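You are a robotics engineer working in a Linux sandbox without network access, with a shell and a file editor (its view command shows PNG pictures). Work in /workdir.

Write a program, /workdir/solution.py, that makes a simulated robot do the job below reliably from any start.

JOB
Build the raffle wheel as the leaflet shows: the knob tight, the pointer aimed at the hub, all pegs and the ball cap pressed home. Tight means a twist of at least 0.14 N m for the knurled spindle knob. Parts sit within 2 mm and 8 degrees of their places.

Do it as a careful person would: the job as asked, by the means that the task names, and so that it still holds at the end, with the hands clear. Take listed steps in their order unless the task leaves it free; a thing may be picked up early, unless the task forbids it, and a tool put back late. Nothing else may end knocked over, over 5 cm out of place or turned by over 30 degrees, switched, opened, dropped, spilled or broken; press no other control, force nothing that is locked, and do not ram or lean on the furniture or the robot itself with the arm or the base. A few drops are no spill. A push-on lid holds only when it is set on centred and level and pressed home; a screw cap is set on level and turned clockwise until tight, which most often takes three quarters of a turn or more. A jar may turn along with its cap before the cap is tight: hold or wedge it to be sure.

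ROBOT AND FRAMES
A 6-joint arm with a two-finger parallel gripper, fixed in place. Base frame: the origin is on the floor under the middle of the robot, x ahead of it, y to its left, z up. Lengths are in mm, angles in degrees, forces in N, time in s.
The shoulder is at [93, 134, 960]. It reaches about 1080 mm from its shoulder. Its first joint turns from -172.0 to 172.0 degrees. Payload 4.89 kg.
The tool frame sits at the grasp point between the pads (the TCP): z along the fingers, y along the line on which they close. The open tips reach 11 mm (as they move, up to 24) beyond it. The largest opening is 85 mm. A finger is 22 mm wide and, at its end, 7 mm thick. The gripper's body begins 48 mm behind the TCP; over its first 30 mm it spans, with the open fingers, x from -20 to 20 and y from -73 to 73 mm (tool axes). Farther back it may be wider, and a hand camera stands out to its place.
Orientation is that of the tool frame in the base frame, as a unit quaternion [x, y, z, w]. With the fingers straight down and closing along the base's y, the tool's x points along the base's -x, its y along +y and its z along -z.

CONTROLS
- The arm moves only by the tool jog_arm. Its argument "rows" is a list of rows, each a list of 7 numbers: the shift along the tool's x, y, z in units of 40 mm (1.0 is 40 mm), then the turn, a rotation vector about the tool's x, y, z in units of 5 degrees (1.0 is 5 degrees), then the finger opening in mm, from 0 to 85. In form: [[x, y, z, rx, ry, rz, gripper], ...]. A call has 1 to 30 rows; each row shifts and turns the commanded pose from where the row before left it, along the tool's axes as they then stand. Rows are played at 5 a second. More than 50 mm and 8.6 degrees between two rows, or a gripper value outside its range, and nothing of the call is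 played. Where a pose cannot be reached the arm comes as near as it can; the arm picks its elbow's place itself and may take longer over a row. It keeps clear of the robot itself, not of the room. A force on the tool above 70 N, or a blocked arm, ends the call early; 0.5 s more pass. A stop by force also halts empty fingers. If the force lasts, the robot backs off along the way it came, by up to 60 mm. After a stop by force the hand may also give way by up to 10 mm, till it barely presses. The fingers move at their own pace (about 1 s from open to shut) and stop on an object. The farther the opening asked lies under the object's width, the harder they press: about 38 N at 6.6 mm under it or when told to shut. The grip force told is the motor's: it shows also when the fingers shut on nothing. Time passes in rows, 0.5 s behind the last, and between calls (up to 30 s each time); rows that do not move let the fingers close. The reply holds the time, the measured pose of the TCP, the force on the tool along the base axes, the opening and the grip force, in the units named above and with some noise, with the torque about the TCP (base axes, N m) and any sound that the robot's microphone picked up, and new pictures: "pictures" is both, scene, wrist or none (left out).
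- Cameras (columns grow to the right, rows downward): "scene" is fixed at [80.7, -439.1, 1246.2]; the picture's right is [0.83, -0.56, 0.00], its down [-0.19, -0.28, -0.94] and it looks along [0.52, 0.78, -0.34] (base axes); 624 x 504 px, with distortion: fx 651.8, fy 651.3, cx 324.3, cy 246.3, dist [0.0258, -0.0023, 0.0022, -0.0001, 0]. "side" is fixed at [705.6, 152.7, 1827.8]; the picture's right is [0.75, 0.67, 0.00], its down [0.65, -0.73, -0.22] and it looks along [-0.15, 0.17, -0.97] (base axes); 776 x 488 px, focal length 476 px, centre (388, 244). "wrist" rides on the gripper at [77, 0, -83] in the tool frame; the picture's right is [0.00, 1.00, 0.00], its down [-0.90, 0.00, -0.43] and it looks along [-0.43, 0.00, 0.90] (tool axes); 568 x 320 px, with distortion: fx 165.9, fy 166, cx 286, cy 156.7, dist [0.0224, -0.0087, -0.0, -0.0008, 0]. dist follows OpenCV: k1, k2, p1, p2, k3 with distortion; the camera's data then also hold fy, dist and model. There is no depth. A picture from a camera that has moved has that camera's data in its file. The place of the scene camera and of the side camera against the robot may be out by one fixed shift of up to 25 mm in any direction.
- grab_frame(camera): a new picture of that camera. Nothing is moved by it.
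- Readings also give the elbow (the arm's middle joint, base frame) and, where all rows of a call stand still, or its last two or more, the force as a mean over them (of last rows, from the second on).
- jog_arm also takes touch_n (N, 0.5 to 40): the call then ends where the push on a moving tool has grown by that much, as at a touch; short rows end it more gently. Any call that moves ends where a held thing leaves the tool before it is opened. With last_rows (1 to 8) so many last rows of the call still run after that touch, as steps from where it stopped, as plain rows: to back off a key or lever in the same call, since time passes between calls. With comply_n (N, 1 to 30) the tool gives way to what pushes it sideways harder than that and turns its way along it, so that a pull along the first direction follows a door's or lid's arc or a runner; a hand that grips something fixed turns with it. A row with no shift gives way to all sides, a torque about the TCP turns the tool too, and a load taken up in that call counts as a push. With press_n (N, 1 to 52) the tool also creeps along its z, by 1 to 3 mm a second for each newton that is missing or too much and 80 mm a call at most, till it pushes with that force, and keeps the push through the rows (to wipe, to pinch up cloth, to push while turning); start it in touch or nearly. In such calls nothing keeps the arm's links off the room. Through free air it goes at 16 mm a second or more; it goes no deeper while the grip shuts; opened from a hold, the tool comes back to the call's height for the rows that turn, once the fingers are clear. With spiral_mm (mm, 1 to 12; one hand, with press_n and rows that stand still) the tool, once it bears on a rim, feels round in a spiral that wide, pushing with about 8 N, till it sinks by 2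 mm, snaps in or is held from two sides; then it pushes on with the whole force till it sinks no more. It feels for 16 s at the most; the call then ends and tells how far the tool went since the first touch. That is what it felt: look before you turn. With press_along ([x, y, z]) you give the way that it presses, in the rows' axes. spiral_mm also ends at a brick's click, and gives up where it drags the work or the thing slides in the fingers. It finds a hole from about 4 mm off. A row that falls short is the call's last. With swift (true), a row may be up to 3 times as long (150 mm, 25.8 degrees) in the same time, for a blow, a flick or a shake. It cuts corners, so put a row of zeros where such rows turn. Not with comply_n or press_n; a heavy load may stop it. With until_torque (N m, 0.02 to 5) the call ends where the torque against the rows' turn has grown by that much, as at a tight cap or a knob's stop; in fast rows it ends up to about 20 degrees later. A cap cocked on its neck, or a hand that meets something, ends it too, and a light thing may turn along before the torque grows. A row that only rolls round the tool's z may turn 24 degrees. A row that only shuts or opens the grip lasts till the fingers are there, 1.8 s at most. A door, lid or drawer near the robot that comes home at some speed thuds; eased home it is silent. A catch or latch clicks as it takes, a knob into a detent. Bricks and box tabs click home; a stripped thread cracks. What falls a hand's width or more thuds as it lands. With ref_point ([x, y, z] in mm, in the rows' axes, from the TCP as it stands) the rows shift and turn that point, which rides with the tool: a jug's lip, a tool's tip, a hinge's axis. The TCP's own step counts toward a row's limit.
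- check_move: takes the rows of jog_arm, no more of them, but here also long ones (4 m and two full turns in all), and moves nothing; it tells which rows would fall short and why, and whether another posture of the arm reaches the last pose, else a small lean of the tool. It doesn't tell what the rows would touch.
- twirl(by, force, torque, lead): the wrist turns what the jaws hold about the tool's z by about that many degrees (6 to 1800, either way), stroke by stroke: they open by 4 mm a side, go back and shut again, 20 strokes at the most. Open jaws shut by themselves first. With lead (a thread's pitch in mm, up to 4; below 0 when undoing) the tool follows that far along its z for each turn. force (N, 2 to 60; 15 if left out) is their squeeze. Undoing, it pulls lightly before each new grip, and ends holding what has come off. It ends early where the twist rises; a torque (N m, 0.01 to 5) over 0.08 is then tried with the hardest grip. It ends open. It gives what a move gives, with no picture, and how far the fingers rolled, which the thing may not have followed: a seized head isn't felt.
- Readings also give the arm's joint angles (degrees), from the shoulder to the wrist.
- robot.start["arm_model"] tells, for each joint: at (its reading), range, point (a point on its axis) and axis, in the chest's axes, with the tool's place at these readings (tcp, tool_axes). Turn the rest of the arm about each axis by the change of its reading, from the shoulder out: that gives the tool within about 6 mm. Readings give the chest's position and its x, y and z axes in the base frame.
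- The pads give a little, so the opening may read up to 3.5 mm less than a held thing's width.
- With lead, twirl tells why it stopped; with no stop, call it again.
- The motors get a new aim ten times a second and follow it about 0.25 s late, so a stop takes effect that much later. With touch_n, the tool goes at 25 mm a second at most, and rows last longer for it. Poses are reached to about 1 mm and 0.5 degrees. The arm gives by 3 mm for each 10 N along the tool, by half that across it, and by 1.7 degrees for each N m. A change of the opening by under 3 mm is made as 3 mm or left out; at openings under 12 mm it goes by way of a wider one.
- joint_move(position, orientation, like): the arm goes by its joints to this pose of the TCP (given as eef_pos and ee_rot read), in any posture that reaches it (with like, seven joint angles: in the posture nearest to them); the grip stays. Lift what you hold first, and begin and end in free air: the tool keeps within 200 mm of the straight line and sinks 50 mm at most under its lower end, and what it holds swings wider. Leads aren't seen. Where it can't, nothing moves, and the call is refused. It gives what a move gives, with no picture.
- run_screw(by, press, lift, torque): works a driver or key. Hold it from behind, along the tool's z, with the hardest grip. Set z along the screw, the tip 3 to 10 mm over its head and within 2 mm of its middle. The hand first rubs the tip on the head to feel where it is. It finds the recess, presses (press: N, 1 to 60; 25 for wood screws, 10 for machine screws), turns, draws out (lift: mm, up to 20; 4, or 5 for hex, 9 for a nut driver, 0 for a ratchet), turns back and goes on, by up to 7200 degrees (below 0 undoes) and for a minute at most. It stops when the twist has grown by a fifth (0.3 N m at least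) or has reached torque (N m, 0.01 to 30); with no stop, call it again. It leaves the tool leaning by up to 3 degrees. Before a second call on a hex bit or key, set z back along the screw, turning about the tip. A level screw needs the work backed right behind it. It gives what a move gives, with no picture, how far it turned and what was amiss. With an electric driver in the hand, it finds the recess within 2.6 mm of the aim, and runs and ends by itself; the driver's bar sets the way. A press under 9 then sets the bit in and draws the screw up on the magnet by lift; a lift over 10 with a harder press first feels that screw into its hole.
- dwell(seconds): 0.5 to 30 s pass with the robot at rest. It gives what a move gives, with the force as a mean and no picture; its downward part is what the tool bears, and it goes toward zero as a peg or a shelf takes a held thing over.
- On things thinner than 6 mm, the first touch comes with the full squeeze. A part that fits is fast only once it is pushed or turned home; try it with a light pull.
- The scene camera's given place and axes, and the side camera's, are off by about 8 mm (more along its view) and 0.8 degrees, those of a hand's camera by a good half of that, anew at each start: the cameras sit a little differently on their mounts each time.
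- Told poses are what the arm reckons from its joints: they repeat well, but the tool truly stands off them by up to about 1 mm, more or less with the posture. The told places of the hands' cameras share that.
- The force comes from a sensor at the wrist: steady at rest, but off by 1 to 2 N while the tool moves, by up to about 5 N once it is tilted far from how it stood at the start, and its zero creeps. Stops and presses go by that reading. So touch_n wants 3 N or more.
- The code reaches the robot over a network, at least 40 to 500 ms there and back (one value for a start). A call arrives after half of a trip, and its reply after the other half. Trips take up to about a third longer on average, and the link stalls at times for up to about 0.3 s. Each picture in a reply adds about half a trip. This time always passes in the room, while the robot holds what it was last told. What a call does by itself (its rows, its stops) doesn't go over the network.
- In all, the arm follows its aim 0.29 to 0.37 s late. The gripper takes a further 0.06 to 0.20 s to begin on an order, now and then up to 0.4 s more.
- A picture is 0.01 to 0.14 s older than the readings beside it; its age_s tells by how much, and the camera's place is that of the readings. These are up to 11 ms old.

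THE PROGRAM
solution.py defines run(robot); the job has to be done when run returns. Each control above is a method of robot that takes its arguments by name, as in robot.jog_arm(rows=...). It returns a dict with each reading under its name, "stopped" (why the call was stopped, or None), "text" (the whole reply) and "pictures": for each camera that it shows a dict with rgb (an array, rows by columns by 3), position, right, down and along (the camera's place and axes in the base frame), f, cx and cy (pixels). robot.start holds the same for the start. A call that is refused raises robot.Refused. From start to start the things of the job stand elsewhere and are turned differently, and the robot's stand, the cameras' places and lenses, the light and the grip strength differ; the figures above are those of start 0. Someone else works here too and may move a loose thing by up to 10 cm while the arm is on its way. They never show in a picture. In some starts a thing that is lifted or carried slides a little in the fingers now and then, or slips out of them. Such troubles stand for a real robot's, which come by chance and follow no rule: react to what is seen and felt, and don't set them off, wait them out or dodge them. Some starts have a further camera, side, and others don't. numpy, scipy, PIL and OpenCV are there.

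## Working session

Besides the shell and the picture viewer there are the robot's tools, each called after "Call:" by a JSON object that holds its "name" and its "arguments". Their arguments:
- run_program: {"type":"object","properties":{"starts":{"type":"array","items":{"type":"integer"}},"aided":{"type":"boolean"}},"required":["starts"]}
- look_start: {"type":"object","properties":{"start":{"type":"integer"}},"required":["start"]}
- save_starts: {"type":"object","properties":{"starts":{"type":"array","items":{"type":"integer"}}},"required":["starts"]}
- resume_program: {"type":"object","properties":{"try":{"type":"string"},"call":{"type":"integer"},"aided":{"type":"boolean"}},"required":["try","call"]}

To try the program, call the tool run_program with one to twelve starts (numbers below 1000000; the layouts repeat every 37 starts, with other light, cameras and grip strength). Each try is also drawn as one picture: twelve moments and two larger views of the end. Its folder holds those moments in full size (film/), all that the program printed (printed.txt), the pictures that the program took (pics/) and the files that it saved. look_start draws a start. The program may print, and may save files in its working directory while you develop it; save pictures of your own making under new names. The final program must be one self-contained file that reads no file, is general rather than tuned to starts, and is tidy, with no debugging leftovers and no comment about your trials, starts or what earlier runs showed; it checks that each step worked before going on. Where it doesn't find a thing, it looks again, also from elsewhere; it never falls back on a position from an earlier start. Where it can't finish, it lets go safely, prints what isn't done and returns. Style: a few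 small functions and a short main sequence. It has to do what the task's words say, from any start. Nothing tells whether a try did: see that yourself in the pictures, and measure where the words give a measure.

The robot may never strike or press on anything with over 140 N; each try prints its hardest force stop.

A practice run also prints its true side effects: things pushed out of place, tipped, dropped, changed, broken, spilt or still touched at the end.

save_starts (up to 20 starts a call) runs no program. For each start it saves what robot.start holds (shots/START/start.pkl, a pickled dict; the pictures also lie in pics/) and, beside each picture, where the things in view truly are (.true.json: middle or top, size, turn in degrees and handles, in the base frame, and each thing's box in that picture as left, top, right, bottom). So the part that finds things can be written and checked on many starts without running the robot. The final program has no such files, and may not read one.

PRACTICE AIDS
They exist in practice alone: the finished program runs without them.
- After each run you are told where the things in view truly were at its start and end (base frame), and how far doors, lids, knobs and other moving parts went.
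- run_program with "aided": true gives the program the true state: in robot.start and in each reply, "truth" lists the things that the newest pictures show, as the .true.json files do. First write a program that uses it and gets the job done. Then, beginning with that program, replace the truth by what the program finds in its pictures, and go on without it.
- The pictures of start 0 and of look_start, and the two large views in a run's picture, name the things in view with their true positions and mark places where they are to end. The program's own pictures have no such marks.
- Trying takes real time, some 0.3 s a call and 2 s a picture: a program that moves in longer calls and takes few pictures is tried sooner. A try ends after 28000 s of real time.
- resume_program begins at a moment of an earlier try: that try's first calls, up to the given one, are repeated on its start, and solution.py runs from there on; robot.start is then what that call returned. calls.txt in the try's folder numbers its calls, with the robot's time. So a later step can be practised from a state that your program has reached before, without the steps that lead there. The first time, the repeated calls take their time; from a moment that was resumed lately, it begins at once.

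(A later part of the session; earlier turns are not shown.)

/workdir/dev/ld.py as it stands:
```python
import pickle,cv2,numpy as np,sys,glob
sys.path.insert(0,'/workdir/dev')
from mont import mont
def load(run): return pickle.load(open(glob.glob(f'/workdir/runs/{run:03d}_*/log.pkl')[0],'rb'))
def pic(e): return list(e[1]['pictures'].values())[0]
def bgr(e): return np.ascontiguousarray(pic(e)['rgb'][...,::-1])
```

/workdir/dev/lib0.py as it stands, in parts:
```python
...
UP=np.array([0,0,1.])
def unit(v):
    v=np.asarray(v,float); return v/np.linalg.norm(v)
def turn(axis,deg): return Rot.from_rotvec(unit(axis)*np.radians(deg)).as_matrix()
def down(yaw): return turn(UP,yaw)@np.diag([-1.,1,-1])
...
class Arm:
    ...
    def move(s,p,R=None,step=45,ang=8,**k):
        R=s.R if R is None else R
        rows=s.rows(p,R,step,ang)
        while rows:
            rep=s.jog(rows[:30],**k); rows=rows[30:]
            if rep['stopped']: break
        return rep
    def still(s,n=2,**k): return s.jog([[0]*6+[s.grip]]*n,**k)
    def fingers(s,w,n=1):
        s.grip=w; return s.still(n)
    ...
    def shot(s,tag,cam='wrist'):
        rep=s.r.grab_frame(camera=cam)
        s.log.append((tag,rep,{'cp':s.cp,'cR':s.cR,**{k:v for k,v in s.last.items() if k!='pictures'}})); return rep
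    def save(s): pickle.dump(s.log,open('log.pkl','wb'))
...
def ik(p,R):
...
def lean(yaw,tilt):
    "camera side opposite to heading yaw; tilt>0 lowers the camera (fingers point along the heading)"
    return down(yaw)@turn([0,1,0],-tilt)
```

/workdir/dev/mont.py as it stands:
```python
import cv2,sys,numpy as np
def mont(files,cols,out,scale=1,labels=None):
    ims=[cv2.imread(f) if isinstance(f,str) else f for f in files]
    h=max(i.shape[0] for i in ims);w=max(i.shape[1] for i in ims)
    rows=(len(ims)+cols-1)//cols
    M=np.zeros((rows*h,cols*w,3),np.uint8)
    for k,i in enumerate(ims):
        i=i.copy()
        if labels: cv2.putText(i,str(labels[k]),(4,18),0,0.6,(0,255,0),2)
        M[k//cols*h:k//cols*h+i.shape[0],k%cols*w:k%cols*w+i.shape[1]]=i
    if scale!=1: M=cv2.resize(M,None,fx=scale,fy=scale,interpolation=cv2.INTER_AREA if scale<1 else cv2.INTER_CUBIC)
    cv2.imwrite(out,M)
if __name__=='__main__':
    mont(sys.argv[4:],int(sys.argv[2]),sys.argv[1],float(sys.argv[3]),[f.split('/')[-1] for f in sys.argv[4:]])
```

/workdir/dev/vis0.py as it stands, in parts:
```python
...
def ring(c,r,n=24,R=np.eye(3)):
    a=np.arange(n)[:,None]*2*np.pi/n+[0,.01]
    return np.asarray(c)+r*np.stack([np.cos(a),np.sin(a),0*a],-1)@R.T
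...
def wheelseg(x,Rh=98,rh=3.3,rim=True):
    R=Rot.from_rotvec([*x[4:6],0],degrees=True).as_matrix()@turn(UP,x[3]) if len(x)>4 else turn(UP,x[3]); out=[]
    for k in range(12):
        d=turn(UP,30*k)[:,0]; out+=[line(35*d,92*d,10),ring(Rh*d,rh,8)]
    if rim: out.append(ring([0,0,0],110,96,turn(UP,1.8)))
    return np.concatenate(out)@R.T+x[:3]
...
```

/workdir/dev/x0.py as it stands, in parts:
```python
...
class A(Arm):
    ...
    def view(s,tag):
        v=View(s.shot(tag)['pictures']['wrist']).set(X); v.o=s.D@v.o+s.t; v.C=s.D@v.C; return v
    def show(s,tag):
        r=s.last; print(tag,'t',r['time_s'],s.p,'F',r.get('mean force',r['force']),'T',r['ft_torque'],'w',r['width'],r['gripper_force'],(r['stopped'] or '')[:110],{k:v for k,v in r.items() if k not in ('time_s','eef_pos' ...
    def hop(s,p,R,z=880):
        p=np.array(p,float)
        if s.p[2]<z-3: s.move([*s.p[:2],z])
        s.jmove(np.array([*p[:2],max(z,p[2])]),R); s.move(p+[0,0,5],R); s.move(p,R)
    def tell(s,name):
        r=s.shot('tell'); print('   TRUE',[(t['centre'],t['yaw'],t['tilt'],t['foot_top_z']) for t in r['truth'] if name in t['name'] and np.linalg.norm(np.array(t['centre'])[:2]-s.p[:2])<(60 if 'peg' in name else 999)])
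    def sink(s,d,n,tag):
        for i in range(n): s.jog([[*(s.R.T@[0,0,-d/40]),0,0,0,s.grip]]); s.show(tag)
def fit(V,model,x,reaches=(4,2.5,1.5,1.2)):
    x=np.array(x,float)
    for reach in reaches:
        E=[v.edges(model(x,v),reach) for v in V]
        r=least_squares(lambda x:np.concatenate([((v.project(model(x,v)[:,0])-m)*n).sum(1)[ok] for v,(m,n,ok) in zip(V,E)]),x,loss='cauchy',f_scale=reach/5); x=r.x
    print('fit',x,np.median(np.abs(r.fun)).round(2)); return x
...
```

View /tmp/a.png

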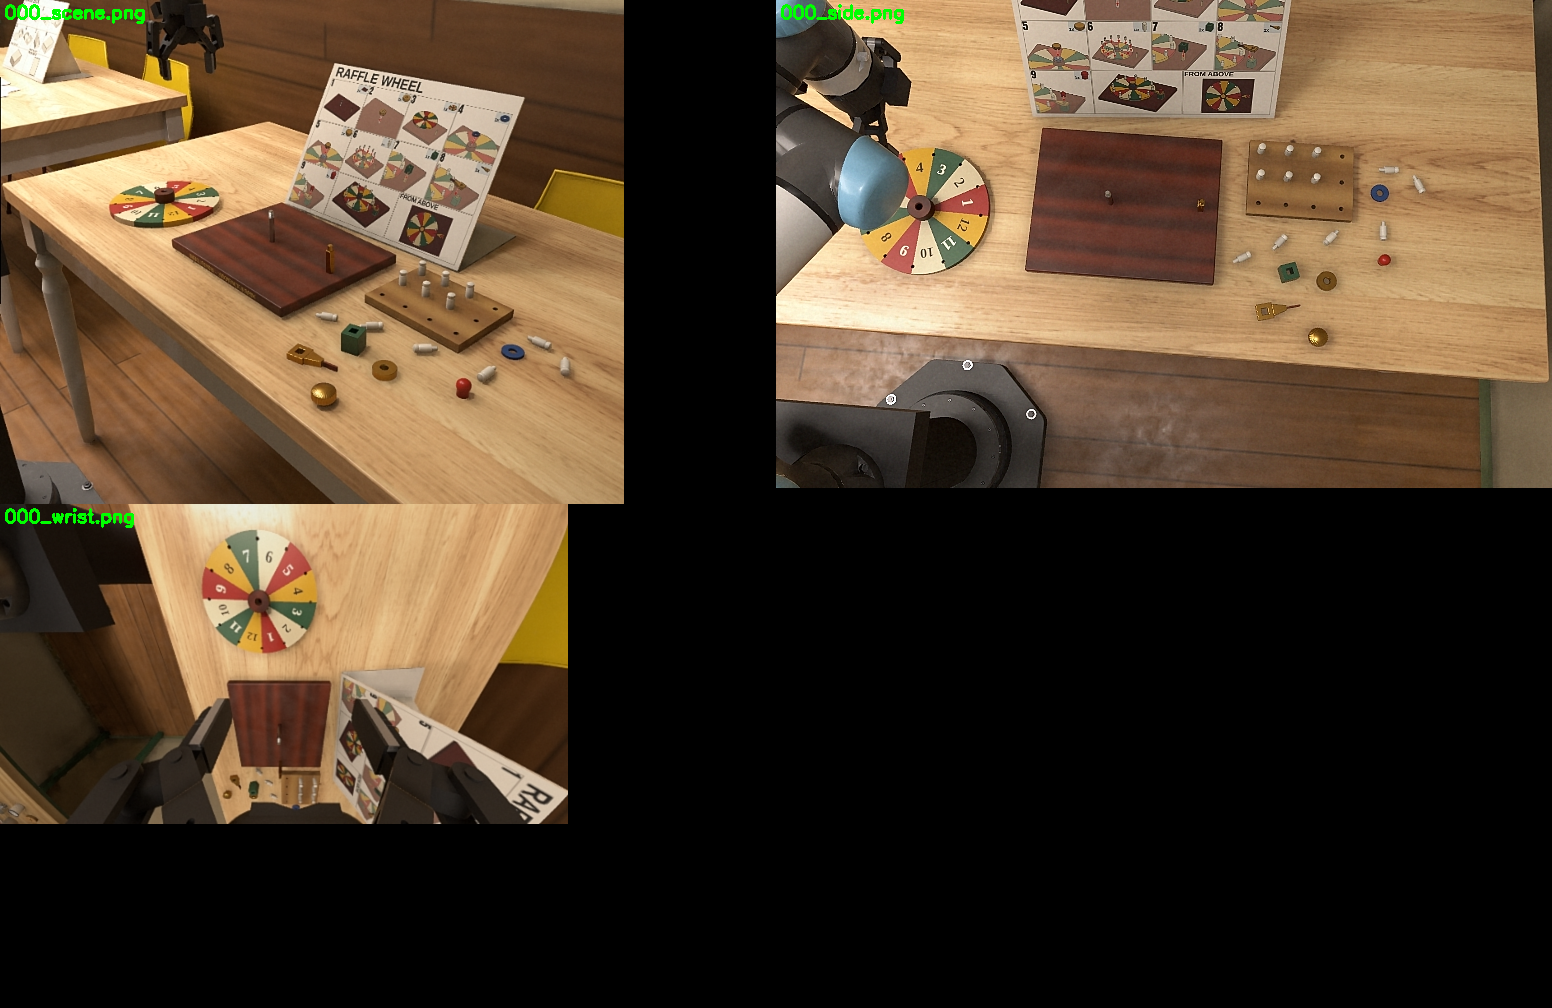

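```bash
cd /workdir; cat > solution.py <<'E'
import sys,traceback; sys.path.insert(0,'/workdir/dev')
from x0 import *
W=[np.array([424.8,488.7,792.5,16])]
def hole(a,k):
    v=a.view('wheel'); w=W[0]=fit([v],lambda x,v:wheelseg(x,98,2.75),W[0],(6,4,2,1.5)); return np.array([424.8,488.7,792.5])+98*turn(UP,w[3]+30*k)[:,0]
def insert(a,off,R,k,er,et,mode):
    h=W[0][:3]+98*turn(UP,W[0][3]+30*k)[:,0]; a.hop(h+[0,0,30]-R@off,R,880); a.show('over')
    if a.last['width']<8: print('LOST'); return
    h=hole(a,k); h=h+turn(UP,W[0][3]+30*k)@[er,et,0]
    a.move(h+[0,0,6]-R@off,R); a.move(h+[0,0,2]-R@off,R); print('tip-h',a.p+a.R@off-h,'h',h); a.tell('peg')
    if mode=='steps':
        for i in range(14):
            a.sink(1.5,1,'z %.1f'%(a.p+a.R@off-h)[2])
            if a.last['force'][2]>30 or a.last.get('heard'): break
    else:
        a.move(h+[0,0,-8]-R@off,R,step=2,touch_n=4); a.show('touch z %.1f'%(a.p+a.R@off-h)[2]); a.tell('peg')
        a.still(3,press_n=30,spiral_mm=3,press_along=[float(x) for x in a.R.T@-UP]); print(a.last['text']); a.show('spiral'); print('tip-h',a.p+a.R@off-h)
    a.tell('peg'); a.tell('number')
    a.sink(-a.last['force'][2]*.4,1,'relax'); a.fingers(26); a.move(a.p+[0,0,50]); a.tell('peg'); a.tell('number')
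def lying(a,xy,yaw,t,k,Y,er,et,mode):
    a.fingers(30); R=lean(yaw+180,-t); h=turn(UP,yaw)[:,0]; c=np.array([xy[0],xy[1]-1.3,756])
    corner=c+h*(-16.5+6); corner[2]=751; p=corner-R@[-11,0,25]
    a.hop(p+[0,0,40],R,880); a.view('lying'); a.move(p+[0,0,5],R); a.move(p,R); a.show('at'); a.fingers(0); a.show('grip'); off=a.R.T@(c+16.5*h-a.p); a.view('gripped')
    a.move(a.p+[0,0,60]); a.view('held'); a.tell('peg')
    insert(a,off,lean(Y,90-t),k,er,et,mode)
def standing(a,xy,k,er,et,mode):
    a.fingers(35); R=down(30); a.hop([xy[0]+25,xy[1]+15,835],R,870); v=a.view('peg'); g=fit([v],lambda x,v:ring([*x[:2],788.8],5.45),xy,(2.5,1.5,1))
    a.hop([*g,798],R,835); a.fingers(0); a.show('peg'); off=a.R.T@(np.array([*g,755.8])-a.p); a.shot('held')
    insert(a,off,down(40),k,er,et,mode)
def square(a,xy,yaw,zg,put,zput,name):
    a.fingers(48); R=down(yaw); xy=np.array(xy)+[0,-1.3]; a.hop([*xy,830],R,870); a.view(name); a.hop([*xy,zg],R,830); a.fingers(0); a.show(name); a.move(a.p+[0,0,50]); a.view('held')
    R=down(put); a.hop([*PO,zg+85],R,880); a.view('post'); a.tell(name); a.move([*PO,zg+71],R)
    a.move([*PO,zg+zput-750-4],R,step=4,touch_n=5); a.show('touch'); a.tell(name)
    for i in range(10):
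        a.sink(1.5,1,name)
        if a.last['force'][2]>25 or a.last.get('heard'): break
    a.tell(name); a.view('set'); a.sink(-a.last['force'][2]*.3,1,'relax'); a.fingers(38); a.move([*a.p[:2],880]); a.tell(name); a.view('after')
def cap(a):
    a.fingers(40); R=lean(200,-20); a.hop([880,415,840],R,880); v=a.view('cap'); c=v.rgb; m=((c[...,0]>2.5*c[...,1])&(c[...,0]>70)).astype(np.uint8)
    n,l,st,ce=cv2.connectedComponentsWithStats(m); P=[v.at(ce[i],762) for i in range(1,n) if st[i,4]>60]; P=min(P,key=lambda p:np.linalg.norm(p[:2]-[885,420]))
    def ball(x,v):
        c=np.array([*x,764.]); d=unit(c-v.o); e=unit(np.cross(d,UP)); return ring(c,9,32,np.column_stack([e,np.cross(d,e),d]))
    xy=fit([v],ball,P[:2]); R=lean(200,-10); off=np.array([0,0,16.]); a.hop([*xy,764]-R@off,R,830); a.fingers(0); a.show('cap'); a.move(a.p+[0,0,50]); a.view('held')
    R=lean(270,-10); a.hop([*PO,850]-R@off,R,880); a.view('pin'); a.move([*PO,835]-R@off,R)
    for i in range(18):
        a.sink(1.5,1,'cap foot %.1f'%((a.p+R@off)[2]-14))
        if a.last['force'][2]>45 or a.last.get('heard'): break
    a.view('set'); a.sink(-a.last['force'][2]*.3,1,'relax'); a.fingers(38); a.move([*a.p[:2],880]); a.view('after')
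def run(robot):
    a=A(robot)
    for f,*args in [(lying,[796,461],48,45,8,70,0,0,'steps'),(lying,[649,415],-150,50,7,60,1.5,0,'spiral'),(standing,[671,553.6],9,0,1.5,'spiral'),(standing,[717,553.6],6,-2.5,0,'spiral'),
                    (square,[726,394],19,788,0,770,'pillar'),(square,np.array([702,332])-11.5*turn(UP,14)[:2,0],14,777,180,800,'pointer'),(cap,)]:
        print('=====',f.__name__,args)
        try: f(a,*args)
        except Exception: traceback.print_exc(file=sys.stdout)
        a.save()
E
cat > /tmp/t.py <<'E'
import sys; sys.path.insert(0,'/workdir/dev')
from x0 import *
for p,R in [([780,445,880],lean(228,-45)),([780,445,777],lean(228,-45)),([665,425,880],lean(30,-50)),([400,380,880],lean(70,45)),([350,400,880],lean(60,40)),([574,488,880],down(180)),([574,488,880],down(0)),([880,415,880],lean(200,-20)),([880,415,830],lean(200,-10)),([574,488,880],lean(270,-10))]: print(ik(np.array(p),R))
E
python3 /tmp/t.py
```

```text
[ 16.39  46.34  86.61 173.37  68.25 156.48]
[ 16.39  56.64  85.72 182.77  68.25 156.48]
None
[ 15.84  15.35 145.01 190.7   55.02 -44.39]
[ 28.1   12.69 146.81 194.97  70.15 -25.49]
[  32.62   35.86   81.86  117.72   90.   -147.38]
[ 32.62  35.86  81.86 117.72  90.    32.62]
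None
None
[ 29.59  33.34  88.24 126.56  81.31 119.97]
```

```bash
cd /workdir; python3 - <<'E'
s=open('solution.py').read()
s=s.replace("def standing(","""def relay(a):
    a.fingers(30); R=down(-150); c=np.array([649,413.7,777]); a.hop(c+[0,0,40],R,880); a.view('lying'); a.hop(c,R,800); a.fingers(0); a.show('grip'); a.move(a.p+[0,0,40]); a.view('held')
    a.hop([640,390,777.5],down(-30),880); a.show('down'); a.fingers(30); a.move(a.p+[0,0,30]); a.tell('peg'); a.r.dwell(seconds=3); a.tell('peg')
def standing(""")
s=s.replace("(lying,[649,415],-150,50,7,60,1.5,0,'spiral')","(relay,),(lying,[640,391.3],-30,45,7,60,1.5,0,'spiral')")
s=s.replace("lean(200,-20)","lean(240,-30)").replace("lean(200,-10)","lean(240,-25)").replace("lean(270,-10)","lean(270,-25)")
s=s.replace("down(-30),880","down(80),880").replace("[640,391.3],-30","[640,391.3],80")
open('solution.py','w').write(s)
E
cat > /tmp/t.py <<'E'
import sys; sys.path.insert(0,'/workdir/dev')
from x0 import *
for p,R in [([649,413,880],down(-150)),([649,413,880],down(30)),([640,390,880],down(80)),([640,370,880],lean(260,-45)),([880,415,880],lean(240,-30)),([880,415,880],lean(240,-25)),([574,488,880],lean(270,-25))]: print(ik(np.array(p),R))
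E
python3 /tmp/t.py
```

```text
None
[ 24.3   37.17  79.6  116.77  90.    -5.7 ]
[ 22.86  34.66  83.91 118.57  90.   -57.14]
[  6.88  31.4  108.41 156.    47.42 113.23]
[ 12.81  55.93  55.77 133.13  68.48 136.93]
[ 13.77  57.09  51.07 126.04  72.23 136.59]
[ 24.85  31.51  96.65 139.24  67.45 117.06]
```

```bash
cd /workdir; sed -i 's/R=down(-150)/R=down(30)/; s/down(80),880/down(260),880/' solution.py; grep -n "down(260\|def relay" -A1 solution.py | head
```

```text
26:def relay(a):
27-    a.fingers(30); R=down(30); c=np.array([649,413.7,777]); a.hop(c+[0,0,40],R,880); a.view('lying'); a.hop(c,R,800); a.fingers(0); a.show('grip'); a.move(a.p+[0,0,40]); a.view('held')
28:    a.hop([640,390,777.5],down(260),880); a.show('down'); a.fingers(30); a.move(a.p+[0,0,30]); a.tell('peg'); a.r.dwell(seconds=3); a.tell('peg')
29-def standing(a,xy,k,er,et,mode):
```

Call:
{"name": "resume_program", "arguments": {"try": "008_start9", "call": 89, "aided": true}}

```text
start 9: the program ran to its end; ended at 678 s after 278 calls; force stops 0; side effects: none; picture: runs/010_start9/film.png
truly, at the start (base frame, mm): raffle wheel base middle [450.0, 490.0, 790.0], turned 0.0 degrees; brass thrust collar middle [790.0, 387.0, 755.0], turned 116.0 degrees; number wheel middle [111.0, 457.0, 766.0], turned 13.0 degrees; blue fibre washer middle [876.0, 545.0, 752.0], turned 80.0 degrees; green pillar middle [726.0, 394.0, 765.0], turned 19.0 degrees; brass pointer middle [702.0, 332.0, 755.0], turned -166.0 degrees; knurled spindle knob middle [777.0, 293.0, 760.0], turned 116.0 degrees; wheel peg middle [649.0, 415.0, 756.0], turned -150.0 degrees; wheel peg middle [710.0, 445.0, 756.0], turned -130.0 degrees; wheel peg middle [796.0, 461.0, 756.0], turned 48.0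 degrees; wheel peg middle [941.0, 564.0, 756.0], turned 119.0 degrees; wheel peg middle [671.0, 555.0, 772.0], turned 0.0 degrees; wheel peg middle [717.0, 555.0, 772.0], turned 0.0 degrees; wheel peg middle [763.0, 555.0, 772.0], turned 0.0 degrees; wheel peg middle [882.0, 478.0, 756.0], turned 91.0 degrees; wheel peg middle [671.0, 601.0, 772.0], turned 0.0 degrees
truly, at the end (base frame, mm): raffle wheel base middle [450.0, 490.0, 790.0], turned 0.0 degrees; number wheel middle [425.0, 490.0, 797.0], turned 2.0 degrees; blue fibre washer middle [425.0, 490.0, 815.0], turned 94.0 degrees; green pillar middle [575.0, 490.0, 786.0], turned 0.0 degrees; brass pointer middle [563.0, 490.0, 806.0], turned 0.0 degrees; knurled spindle knob middle [425.0, 490.0, 829.0], turned 146.0 degrees; wheel peg middle [356.0, 416.0, 810.0], turned -136.0 degrees; wheel peg middle [710.0, 445.0, 756.0], turned -130.0 degrees; wheel peg middle [404.0, 394.0, 801.0], turned -110.0 degrees; wheel peg middle [941.0, 564.0, 756.0], turned 119.0 degrees; wheel peg middle [454.0, 401.0, 809.0], turned 17.0 degrees; wheel peg middle [280.0, 468.0, 756.0], turned 7.0 degrees; wheel peg middle [763.0, 555.0, 772.0], turned 0.0 degrees; wheel peg middle [882.0, 478.0, 756.0], turned 91.0 degrees; wheel peg middle [671.0, 601.0, 772.0], turned 0.0 degrees; wheel peg middle [717.0, 601.0, 772.0], turned 0.0 degrees
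inter t 614.4 [575.02 489.04 828.04] F [-2.1, -0.8, 12.5] T [-0.25, 0.13, 0.02] w 26.0 40.2  {}
pointer t 615.5 [575.02 489.14 827.94] F [-2.6, -0.9, 14.6] T [-0.28, 0.16, 0.02] w 26.0 39.9  {}
pointer t 616.6 [575.02 489.34 827.94] F [-3.1, -1.1, 16.7] T [-0.29, 0.16, 0.02] w 26.0 40.2  {}
pointer t 617.7 [575.42 489.24 827.94] F [-3.3, -1.4, 20.6] T [-0.27, 0.23, 0.02] w 26.0 39.8  {}
pointer t 618.8 [575.31 489.24 827.94] F [-2.4, -0.1, 22.2] T [-0.22, 0.16, 0.01] w 26.0 39.5  {}
pointer t 619.8 [575.41 489.34 827.74] F [-3.1, -0.4, 26.0] T [-0.21, 0.13, 0.01] w 26.0 39.1  {}
   TRUE [([563.0, 490.0, 806.0], 0.0, 0, [801.0, 811.0])]
relax t 621.7 [575.31 489.34 827.84] F [0.0, 1.6, 10.0] T [-0.12, -0.01, 0.01] w 26.0 39.3  {}
   TRUE [([563.0, 490.0, 806.0], 0.0, 0, [801.0, 811.0])]
===== cap []
fit [881.63 426.04] 0.09
cap t 647.4 [878.46 419.69 778.39] F [0.01, 1.42, -0.33] T [-0.16, -0.05, 0.0] w 18.4 39.7  {}
cap foot 820.9 t 658.9 [573.74 481.7  847.72] F [0.0, 0.8, -0.2] T [-0.1, 0.0, 0.03] w 18.4 40.1  {}
cap foot 819.2 t 659.9 [573.93 481.4  846.92] F [0.2, 1.3, 0.5] T [-0.2, -0.02, 0.04] w 18.4 39.9  {}
cap foot 818.4 t 661.0 [574.34 481.4  844.63] F [1.9, 1.4, 0.1] T [-0.16, -0.08, 0.02] w 18.4 40.1  {}
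cap foot 816.1 t 662.1 [574.54 481.2  843.53] F [0.5, 1.2, 0.3] T [-0.18, -0.06, 0.03] w 18.4 39.9  {}
cap foot 815.0 t 663.1 [574.54 481.4  841.83] F [-0.4, 0.9, 0.0] T [-0.13, -0.07, -0.01] w 18.4 39.8  {}
cap foot 813.3 t 664.2 [574.44 481.4  841.24] F [2.1, -0.5, 0.4] T [-0.18, -0.09, -0.02] w 18.4 39.4  {}
cap foot 812.7 t 665.3 [574.54 481.3  840.74] F [-0.1, 0.9, 3.5] T [-0.18, -0.05, 0.01] w 18.4 40.0  {}
cap foot 812.2 t 666.4 [574.63 481.4  840.64] F [0.4, -1.1, 6.2] T [-0.21, -0.09, -0.01] w 18.4 40.1  {}
cap foot 812.1 t 667.4 [574.64 481.4  840.64] F [-0.1, -1.5, 9.9] T [-0.19, -0.02, 0.02] w 18.4 39.3  {}
cap foot 812.1 t 668.5 [574.74 481.3  840.53] F [-0.7, -1.7, 12.2] T [-0.19, -0.02, 0.02] w 18.4 40.0  {}
cap foot 812.0 t 669.6 [574.83 481.31 840.44] F [-1.9, -2.1, 15.9] T [-0.16, 0.01, 0.02] w 18.4 40.3  {}
cap foot 811.9 t 670.7 [574.83 481.3  840.44] F [-2.3, -2.5, 18.1] T [-0.13, 0.03, 0.04] w 18.4 40.0  {}
cap foot 811.9 t 671.7 [574.83 481.3  840.34] F [-2.7, -2.7, 20.0] T [-0.11, 0.05, 0.04] w 18.4 39.7  {}
cap foot 811.8 t 672.8 [574.52 481.21 839.54] F [-3.7, -3.5, 22.9] T [-0.18, 0.03, 0.04] w 18.4 39.5  {'heard': 'snap'}
relax t 674.3 [574.43 481.4  839.54] F [-0.4, -1.4, 7.9] T [-0.18, -0.13, 0.03] w 18.4 39.7  {}
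```

```bash
cd /workdir; cut -c1-420 runs/010_start9/printed.txt | head -150
```

```text
===== lying [[796, 461], 48, 45, 8, 70, 0, 0, 'steps']
at t 311.3 [782.58 444.13 776.46] F [-0.6, 0.7, -0.1] T [-0.06, -0.09, -0.02] w 30.4 0.1  {}
grip t 313.0 [782.48 444.13 776.36] F [-0.64, 0.86, -0.26] T [-0.08, -0.1, -0.03] w 12.0 39.8  {}
   TRUE [([796.0, 460.0, 816.0], -36.0, 90, [810.0, 822.0])]
over t 325.9 [394.2  375.18 859.92] F [-0.8, 0.7, 0.7] T [-0.16, -0.09, -0.02] w 12.0 39.2  {}
fit [423.91 488.39 793.15  15.86] 0.17
tip-h [0.55 0.5  2.66] h [400.86 393.67 792.5 ]
   TRUE [([402.0, 394.0, 812.0], -111.0, 1, [795.0, 828.0])]
z 2.7 t 330.0 [394.03 375.19 830.1 ] F [-1.2, 0.8, 0.3] T [-0.09, -0.15, -0.06] w 12.0 40.2  {}
z 0.5 t 331.1 [394.03 375.09 829.2 ] F [-0.9, 1.2, 1.0] T [-0.13, -0.14, -0.07] w 12.0 40.4  {}
z -0.4 t 332.1 [394.03 375.09 827.52] F [-0.7, 1.4, 1.8] T [-0.13, -0.1, -0.05] w 12.0 39.2  {}
z -2.1 t 333.2 [394.13 374.99 827.12] F [-0.7, 1.5, 3.2] T [-0.13, -0.12, -0.05] w 12.0 39.7  {}
z -2.5 t 334.3 [394.23 375.   826.62] F [-0.6, 1.9, 6.0] T [-0.06, -0.16, -0.07] w 12.0 39.5  {}
z -2.9 t 335.4 [394.13 375.1  824.04] F [-0.7, 2.0, 6.1] T [-0.05, -0.15, -0.03] w 12.0 39.7  {}
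z -5.5 t 336.4 [394.03 374.9  823.44] F [-0.3, 1.6, 8.1] T [-0.01, -0.15, -0.01] w 12.0 40.0  {}
z -6.1 t 337.5 [394.13 375.2  822.75] F [-0.4, 1.6, 10.2] T [0.04, -0.17, -0.01] w 12.0 39.6  {}
z -6.7 t 338.5 [394.23 375.2  822.35] F [-0.7, 1.6, 11.5] T [0.05, -0.2, -0.02] w 12.0 39.1  {}
z -7.1 t 339.6 [394.14 375.1  819.06] F [-0.5, 1.5, 7.4] T [0.03, -0.19, -0.01] w 12.0 39.6  {'heard': 'snap'}
   TRUE [([402.0, 394.0, 798.0], -111.0, 2, [782.0, 815.0])]
   TRUE [([425.0, 490.0, 797.0], 2.0, 2, [777.0, 818.0])]
relax t 341.5 [394.24 375.3  819.25] F [-0.7, 1.6, 1.3] T [-0.09, -0.16, -0.03] w 12.0 39.7  {}
   TRUE [([402.0, 395.0, 801.0], -111.0, 1, [784.0, 818.0])]
   TRUE [([425.0, 490.0, 797.0], 2.0, 0, [781.0, 813.0])]
===== relay []
grip t 360.5 [648.75 413.66 776.92] F [-0.17, 1.08, -0.07] T [-0.18, -0.03, 0.02] w 12.0 39.3  {}
down t 371.3 [639.74 389.81 777.3 ] F [0.6, 0.8, 0.0] T [-0.12, 0.09, 0.01] w 12.0 39.5  {}
   TRUE [([632.0, 391.0, 756.0], 172.0, 90, [748.0, 764.0])]
   TRUE [([632.0, 391.0, 756.0], 172.0, 90, [748.0, 764.0])]
===== lying [[640, 391.3], 80, 45, 7, 60, 1.5, 0, 'spiral']
at t 388.8 [635.84 370.31 775.94] F [-0.8, 0.6, 0.6] T [-0.13, -0.13, -0.04] w 30.4 0.1  {}
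grip t 390.6 [635.84 370.31 775.94] F [-0.84, 0.58, 0.77] T [-0.12, -0.13, -0.04] w 11.5 39.9  {}
   TRUE [([641.0, 389.0, 816.0], -10.0, 90, [809.0, 823.0])]
over t 406.6 [346.12 399.94 859.89] F [-1.0, 0.8, 0.0] T [-0.1, -0.14, -0.05] w 11.5 39.3  {}
fit [423.74 488.74 792.96  16.62] 0.18
tip-h [-0.39  0.62  2.24] h [356.47 416.38 792.5 ]
   TRUE [([357.0, 417.0, 812.0], -133.0, 0, [795.0, 828.0]), ([402.0, 395.0, 801.0], -111.0, 1, [784.0, 818.0])]
touch z -2.3 t 411.6 [346.67 399.06 826.86] F [-0.3, 1.4, 1.4] T [-0.09, -0.13, -0.03] w 11.5 40.3 stopped in row 5: the force on the tool changed by as much as was asked; the commanded pose now lies on the ro {}
   TRUE [([357.0, 417.0, 807.0], -133.0, 0, [791.0, 824.0]), ([402.0, 394.0, 799.0], -111.0, 2, [782.0, 816.0])]
time_s: 429.5
eef_pos: [345.9, 396.7, 822.4]
ee_rot: [-0.46, 0.801, 0.193, 0.332]
force: [-2.9, 0.2, 7.4]
mean force: [-0.51, 1.38, 7.23]
ft_torque: [-0.08, -0.16, -0.08]
width: 11.5
gripper_force: 40.2
joint angles: [26.2, 31.9, 0.0, 149.8, 221.6, 66.8, -24.9]
elbow: [257.9, 106.0, 1321.1]
joints allow a turn about the tool's z of: [200.0, -140.0]
the tool went since the first touch: [-1.0, -2.7, -2.8]
chest position: [-0.1, 0.1, 960.1]
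chest axes: [[1.0, 0.0, 0.0002], [0.0, 1.0, 0.0001], [-0.0002, -0.0001, 1.0]]
spiral t 429.5 [345.37 396.06 823.59] F [-0.51, 1.38, 7.23] T [-0.08, -0.16, -0.08] w 11.5 40.2  {'the tool went since the first touch': [-1.0, -2.7, -2.8]}
tip-h [-1.17 -2.81 -5.43]
   TRUE [([356.0, 413.0, 807.0], -136.0, 0, [790.0, 823.0]), ([405.0, 394.0, 799.0], -109.0, 2, [782.0, 816.0])]
   TRUE [([425.0, 490.0, 797.0], 3.0, 2, [776.0, 818.0])]
relax t 431.3 [346.37 396.67 824.04] F [-0.8, 0.9, 1.0] T [-0.08, -0.11, -0.01] w 11.5 40.3  {}
   TRUE [([357.0, 414.0, 810.0], -135.0, 1, [793.0, 826.0]), ([405.0, 394.0, 801.0], -109.0, 1, [785.0, 818.0])]
   TRUE [([425.0, 490.0, 797.0], 3.0, 0, [781.0, 813.0])]
===== standing [[671, 553.6], 9, 0, 1.5, 'spiral']
fit [670.25 553.26] 0.11
peg t 450.2 [670.59 553.58 798.36] F [0.15, 0.86, -0.15] T [-0.14, 0.02, 0.0] w 12.0 39.2  {}
over t 457.6 [452.24 395.07 866.33] F [-0.3, 0.9, -0.6] T [-0.13, -0.06, 0.01] w 12.0 39.8  {}
fit [424.31 488.65 793.03  18.42] 0.14
tip-h [0.27 0.33 1.72] h [457.2 396.2 792.5]
   TRUE [([405.0, 394.0, 801.0], -109.0, 1, [785.0, 818.0]), ([459.0, 398.0, 811.0], 11.0, 0, [795.0, 828.0])]
touch z -2.2 t 462.4 [458.02 396.87 832.9 ] F [0.3, 1.0, 0.3] T [-0.14, 0.03, 0.01] w 12.0 40.0 stopped in row 5: the force on the tool changed by as much as was asked; the commanded pose now lies on the ro {}
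   TRUE [([405.0, 394.0, 799.0], -109.0, 1, [783.0, 816.0]), ([459.0, 398.0, 807.0], 11.0, 0, [791.0, 824.0])]
time_s: 480.2
eef_pos: [456.3, 399.4, 830.9]
ee_rot: [-0.334, 0.943, -0.001, 0.0]
force: [1.2, -2.6, 8.5]
mean force: [0.05, 0.55, 7.14]
ft_torque: [-0.26, -0.08, -0.04]
width: 12.0
gripper_force: 39.6
joint angles: [31.5, 23.5, 0.0, 111.3, 134.7, 90.1, -7.5]
elbow: [201.0, 95.0, 1349.9]
joints allow a turn about the tool's z of: [180.0, -160.0]
the tool went since the first touch: [-2.0, 2.2, -1.2]
chest position: [-0.1, 0.0, 960.1]
chest axes: [[1.0, 0.0, 0.0001], [0.0, 1.0, 0.0002], [-0.0001, -0.0002, 1.0]]
spiral t 480.2 [456.33 399.17 831.41] F [0.05, 0.55, 7.14] T [-0.26, -0.08, -0.04] w 12.0 39.6  {'the tool went since the first touch': [-2.0, 2.2, -1.2]}
tip-h [-0.87  2.3  -3.65]
   TRUE [([405.0, 394.0, 799.0], -109.0, 1, [782.0, 815.0]), ([457.0, 400.0, 807.0], 15.0, 3, [790.0, 824.0])]
   TRUE [([425.0, 490.0, 797.0], 3.0, 2, [777.0, 818.0])]
relax t 482.0 [455.12 400.67 831.9 ] F [0.3, 0.8, 0.0] T [-0.2, 0.0, 0.0] w 12.0 39.9  {}
   TRUE [([404.0, 394.0, 801.0], -110.0, 1, [785.0, 818.0]), ([455.0, 401.0, 809.0], 17.0, 0, [793.0, 826.0])]
   TRUE [([425.0, 490.0, 797.0], 3.0, 0, [781.0, 813.0])]
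===== standing [[717, 553.6], 6, -2.5, 0, 'spiral']
fit [716.73 553.16] 0.11
peg t 499.5 [716.57 553.6  797.69] F [0.05, 1.5, 0.0] T [-0.23, -0.03, 0.0] w 12.0 39.8  {}
over t 507.4 [331.81 458.53 864.9 ] F [0.0, 1.1, -0.5] T [-0.17, 0.0, -0.01] w 12.0 39.7  {}
fit [424.1  488.33 792.86  17.88] 0.19
tip-h [ 0.6  -0.11  1.88] h [333.91 459.38 792.5 ]
   TRUE [([356.0, 415.0, 810.0], -135.0, 2, [793.0, 826.0]), ([335.0, 461.0, 811.0], 10.0, 0, [795.0, 828.0])]
touch z -2.1 t 512.1 [333.9  460.23 832.27] F [-0.4, 1.1, 0.3] T [-0.2, -0.01, 0.0] w 12.0 39.3 stopped in row 5: the force on the tool changed by as much as was asked; the commanded pose now lies on the ro {}
   TRUE [([356.0, 415.0, 808.0], -136.0, 1, [791.0, 824.0]), ([335.0, 461.0, 807.0], 10.0, 0, [791.0, 824.0])]
time_s: 529.9
eef_pos: [334.2, 458.1, 830.1]
ee_rot: [-0.346, 0.938, 0.002, 0.0]
force: [2.8, 2.3, 6.0]
mean force: [-0.49, 1.12, 7.17]
ft_torque: [-0.17, -0.12, 0.01]
width: 12.0
gripper_force: 40.3
joint angles: [44.5, 20.4, 0.0, 116.5, 137.1, 89.8, 4.0]
elbow: [160.9, 109.0, 1357.9]
joints allow a turn about the tool's z of: [170.0, -180.0]
the tool went since the first touch: [0.1, -2.3, -1.4]
chest position: [0.0, 0.1, 960.1]
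chest axes: [[1.0, 0.0, 0.0], [0.0, 1.0, 0.0001], [0.0, -0.0001, 1.0]]
spiral t 529.9 [334.3  457.82 830.59] F [-0.49, 1.12, 7.17] T [-0.17, -0.12, 0.01] w 12.0 40.3  {'the tool went since the first touch': [0.1, -2.3, -1.4]}
tip-h [ 0.75 -1.8  -3.8 ]
   TRUE [([355.0, 415.0, 807.0], -136.0, 3, [790.0, 824.0]), ([335.0, 459.0, 807.0], 10.0, 2, [790.0, 824.0])]
   TRUE [([425.0, 490.0, 797.0], 2.0, 2, [777.0, 818.0])]
relax t 531.8 [333.5  457.42 830.78] F [1.1, 1.6, 2.2] T [-0.12, -0.01, 0.0] w 12.0 39.9  {}
   TRUE [([356.0, 416.0, 810.0], -136.0, 1, [793.0, 826.0]), ([280.0, 468.0, 756.0], 7.0, 90, [749.0, 764.0])]
   TRUE [([425.0, 490.0, 797.0], 2.0, 0, [781.0, 813.0])]
===== square [[726, 394], 19, 788, 0, 770, 'pillar']
pillar t 549.1 [725.91 392.5  788.34] F [0.24, 1.11, -0.07] T [-0.14, 0.02, 0.0] w 26.0 40.1  {}
   TRUE [([575.0, 490.0, 850.0], 0.0, 0, [834.0, 865.0])]
touch t 564.4 [574.41 488.74 809.37] F [0.4, 0.9, 0.6] T [-0.18, 0.06, 0.01] w 26.0 40.0 stopped in row 14: the force on the tool changed by as much as was asked; the commanded pose now lies on the r {}
   TRUE [([575.0, 489.0, 786.0], 0.0, 0, [771.0, 801.0])]
pillar t 565.9 [574.41 488.74 809.37] F [0.3, 1.1, 2.5] T [-0.22, 0.08, 0.01] w 26.0 39.4  {}
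pillar t 566.9 [574.42 488.74 809.37] F [-0.1, 0.9, 6.4] T [-0.24, 0.16, 0.0] w 26.0 39.9  {}
pillar t 568.0 [574.52 488.74 809.37] F [-0.6, -0.7, 9.2] T [-0.15, 0.2, 0.05] w 26.0 39.2  {}
pillar t 569.1 [574.62 488.74 809.37] F [0.2, 1.5, 12.7] T [-0.2, 0.24, 0.01] w 26.0 40.4  {}
pillar t 570.1 [574.62 488.74 809.37] F [0.6, 1.9, 14.1] T [-0.31, 0.25, -0.01] w 26.0 39.8  {}
pillar t 571.2 [574.62 488.74 809.38] F [0.3, -2.1, 19.5] T [-0.3, 0.27, -0.02] w 26.0 39.6  {}
pillar t 572.3 [574.51 488.74 809.28] F [-1.6, -2.3, 22.1] T [-0.3, 0.29, 0.03] w 26.0 39.9  {}
pillar t 573.3 [574.51 488.74 809.18] F [-4.5, -1.5, 25.9] T [-0.28, 0.18, 0.03] w 26.0 39.8  {}
   TRUE [([575.0, 489.0, 786.0], 0.0, 0, [771.0, 801.0])]
relax t 575.1 [574.61 488.74 809.08] F [-0.5, 0.6, 8.8] T [-0.05, -0.06, 0.01] w 26.0 39.4  {}
   TRUE [([575.0, 489.0, 786.0], 0.0, 0, [771.0, 801.0])]
===== square [array([690.84, 329.22]), 14, 777, 180, 800, 'pointer']
pointer t 594.6 [690.46 327.93 777.11] F [0.45, 0.89, -0.52] T [-0.13, 0.07, 0.03] w 26.0 39.5  {}
   TRUE [([563.0, 489.0, 840.0], 0.0, 1, [835.0, 845.0])]
touch t 609.8 [574.72 488.84 828.13] F [0.6, 1.2, 0.2] T [-0.15, 0.02, 0.02] w 26.0 40.1 stopped in row 7: the force on the tool changed by as much as was asked; the commanded pose now lies on the ro {}
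   TRUE [([563.0, 489.0, 806.0], 0.0, 0, [801.0, 811.0])]
pointer t 611.2 [574.71 488.94 828.13] F [0.1, 0.9, 2.2] T [-0.19, 0.03, 0.01] w 26.0 39.4  {}
pointer t 612.2 [574.82 488.94 828.04] F [-0.7, 0.2, 6.3] T [-0.21, 0.07, 0.01] w 26.0 39.8  {}
pointer t 613.3 [574.92 489.04 828.04] F [-1.1, 0.1, 8.4] T [-0.24, 0.09, 0.01] w 26.0 39.3  {}
pointer t 614.4 [575.02 489.04 828.04] F [-2.1, -0.8, 12.5] T [-0.25, 0.13, 0.02] w 26.0 40.2  {}
pointer t 615.5 [575.02 489.14 827.94] F [-2.6, -0.9, 14.6] T [-0.28, 0.16, 0.02] w 26.0 39.9  {}
pointer t 616.6 [575.02 489.34 827.94] F [-3.1, -1.1, 16.7] T [-0.29, 0.16, 0.02] w 26.0 40.2  {}
pointer t 617.7 [575.42 489.24 827.94] F [-3.3, -1.4, 20.6] T [-0.27, 0.23, 0.02] w 26.0 39.8  {}
pointer t 618.8 [575.31 489.24 827.94] F [-2.4, -0.1, 22.2] T [-0.22, 0.16, 0.01] w 26.0 39.5  {}
pointer t 619.8 [575.41 489.34 827.74] F [-3.1, -0.4, 26.0] T [-0.21, 0.13, 0.01] w 26.0 39.1  {}
   TRUE [([563.0, 490.0, 806.0], 0.0, 0, [801.0, 811.0])]
```

View /workdir/runs/010_start9/film.png

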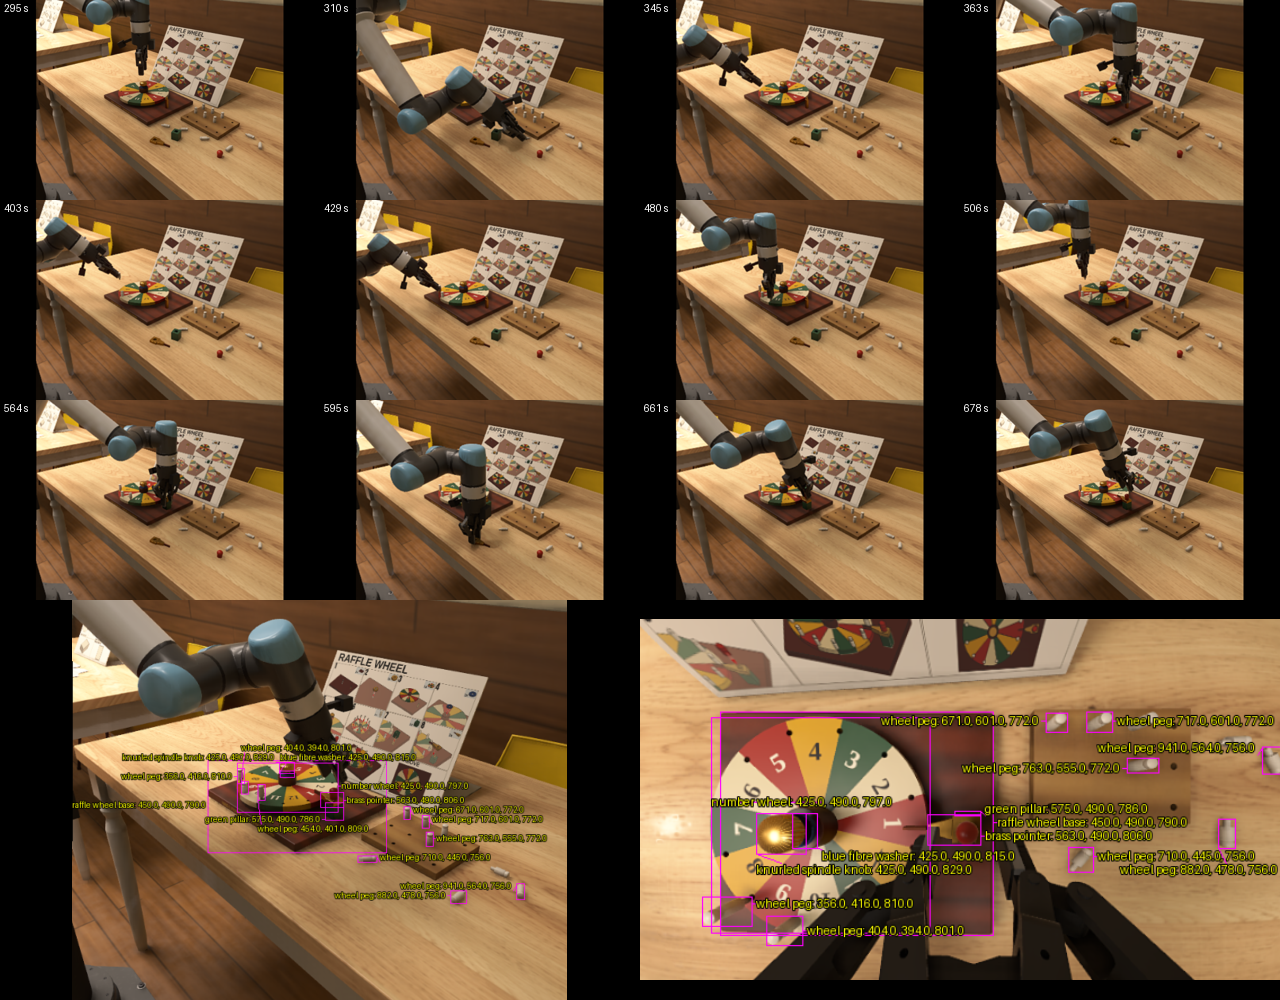

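```bash
cd /workdir
cat > /tmp/t.py <<'E'
import sys; sys.path.insert(0,'/workdir/dev')
from ld import *
L=load(10); print([(i,e[0]) for i,e in enumerate(L) if e[0]!='tell'])
I=[0,1,2,4,5,6,7,9]
J=[i for i,e in enumerate(L) if e[0]=='wheel']
I=[0,2,J[0],J[0]+1,J[1]+1,J[1]+2,J[2]-2,J[2],J[2]+1,J[2]+2,J[3]+1,J[3]+2]
mont([bgr(L[i]) for i in I],3,'/tmp/a.png',1,[f'{i} {L[i][0]}' for i in I])
mont([cv2.resize(bgr(L[i])[130:200,245:325],None,fx=5,fy=5,interpolation=cv2.INTER_CUBIC) for i in I],4,'/tmp/b.png',1,[f'{i} {L[i][0]}' for i in I])
E
python3 /tmp/t.py
```

```text
[(0, 'lying'), (1, 'gripped'), (2, 'held'), (4, 'wheel'), (10, 'lying'), (11, 'held'), (14, 'lying'), (15, 'gripped'), (16, 'held'), (18, 'wheel'), (25, 'peg'), (26, 'held'), (27, 'wheel'), (34, 'peg'), (35, 'held'), (36, 'wheel'), (43, 'pillar'), (44, 'held'), (45, 'post'), (49, 'set'), (51, 'after'), (52, 'pointer'), (53, 'held'), (54, 'post'), (58, 'set'), (60, 'after'), (61, 'cap'), (62, 'held'), (63, 'pin'), (64, 'set'), (65, 'after')]
```

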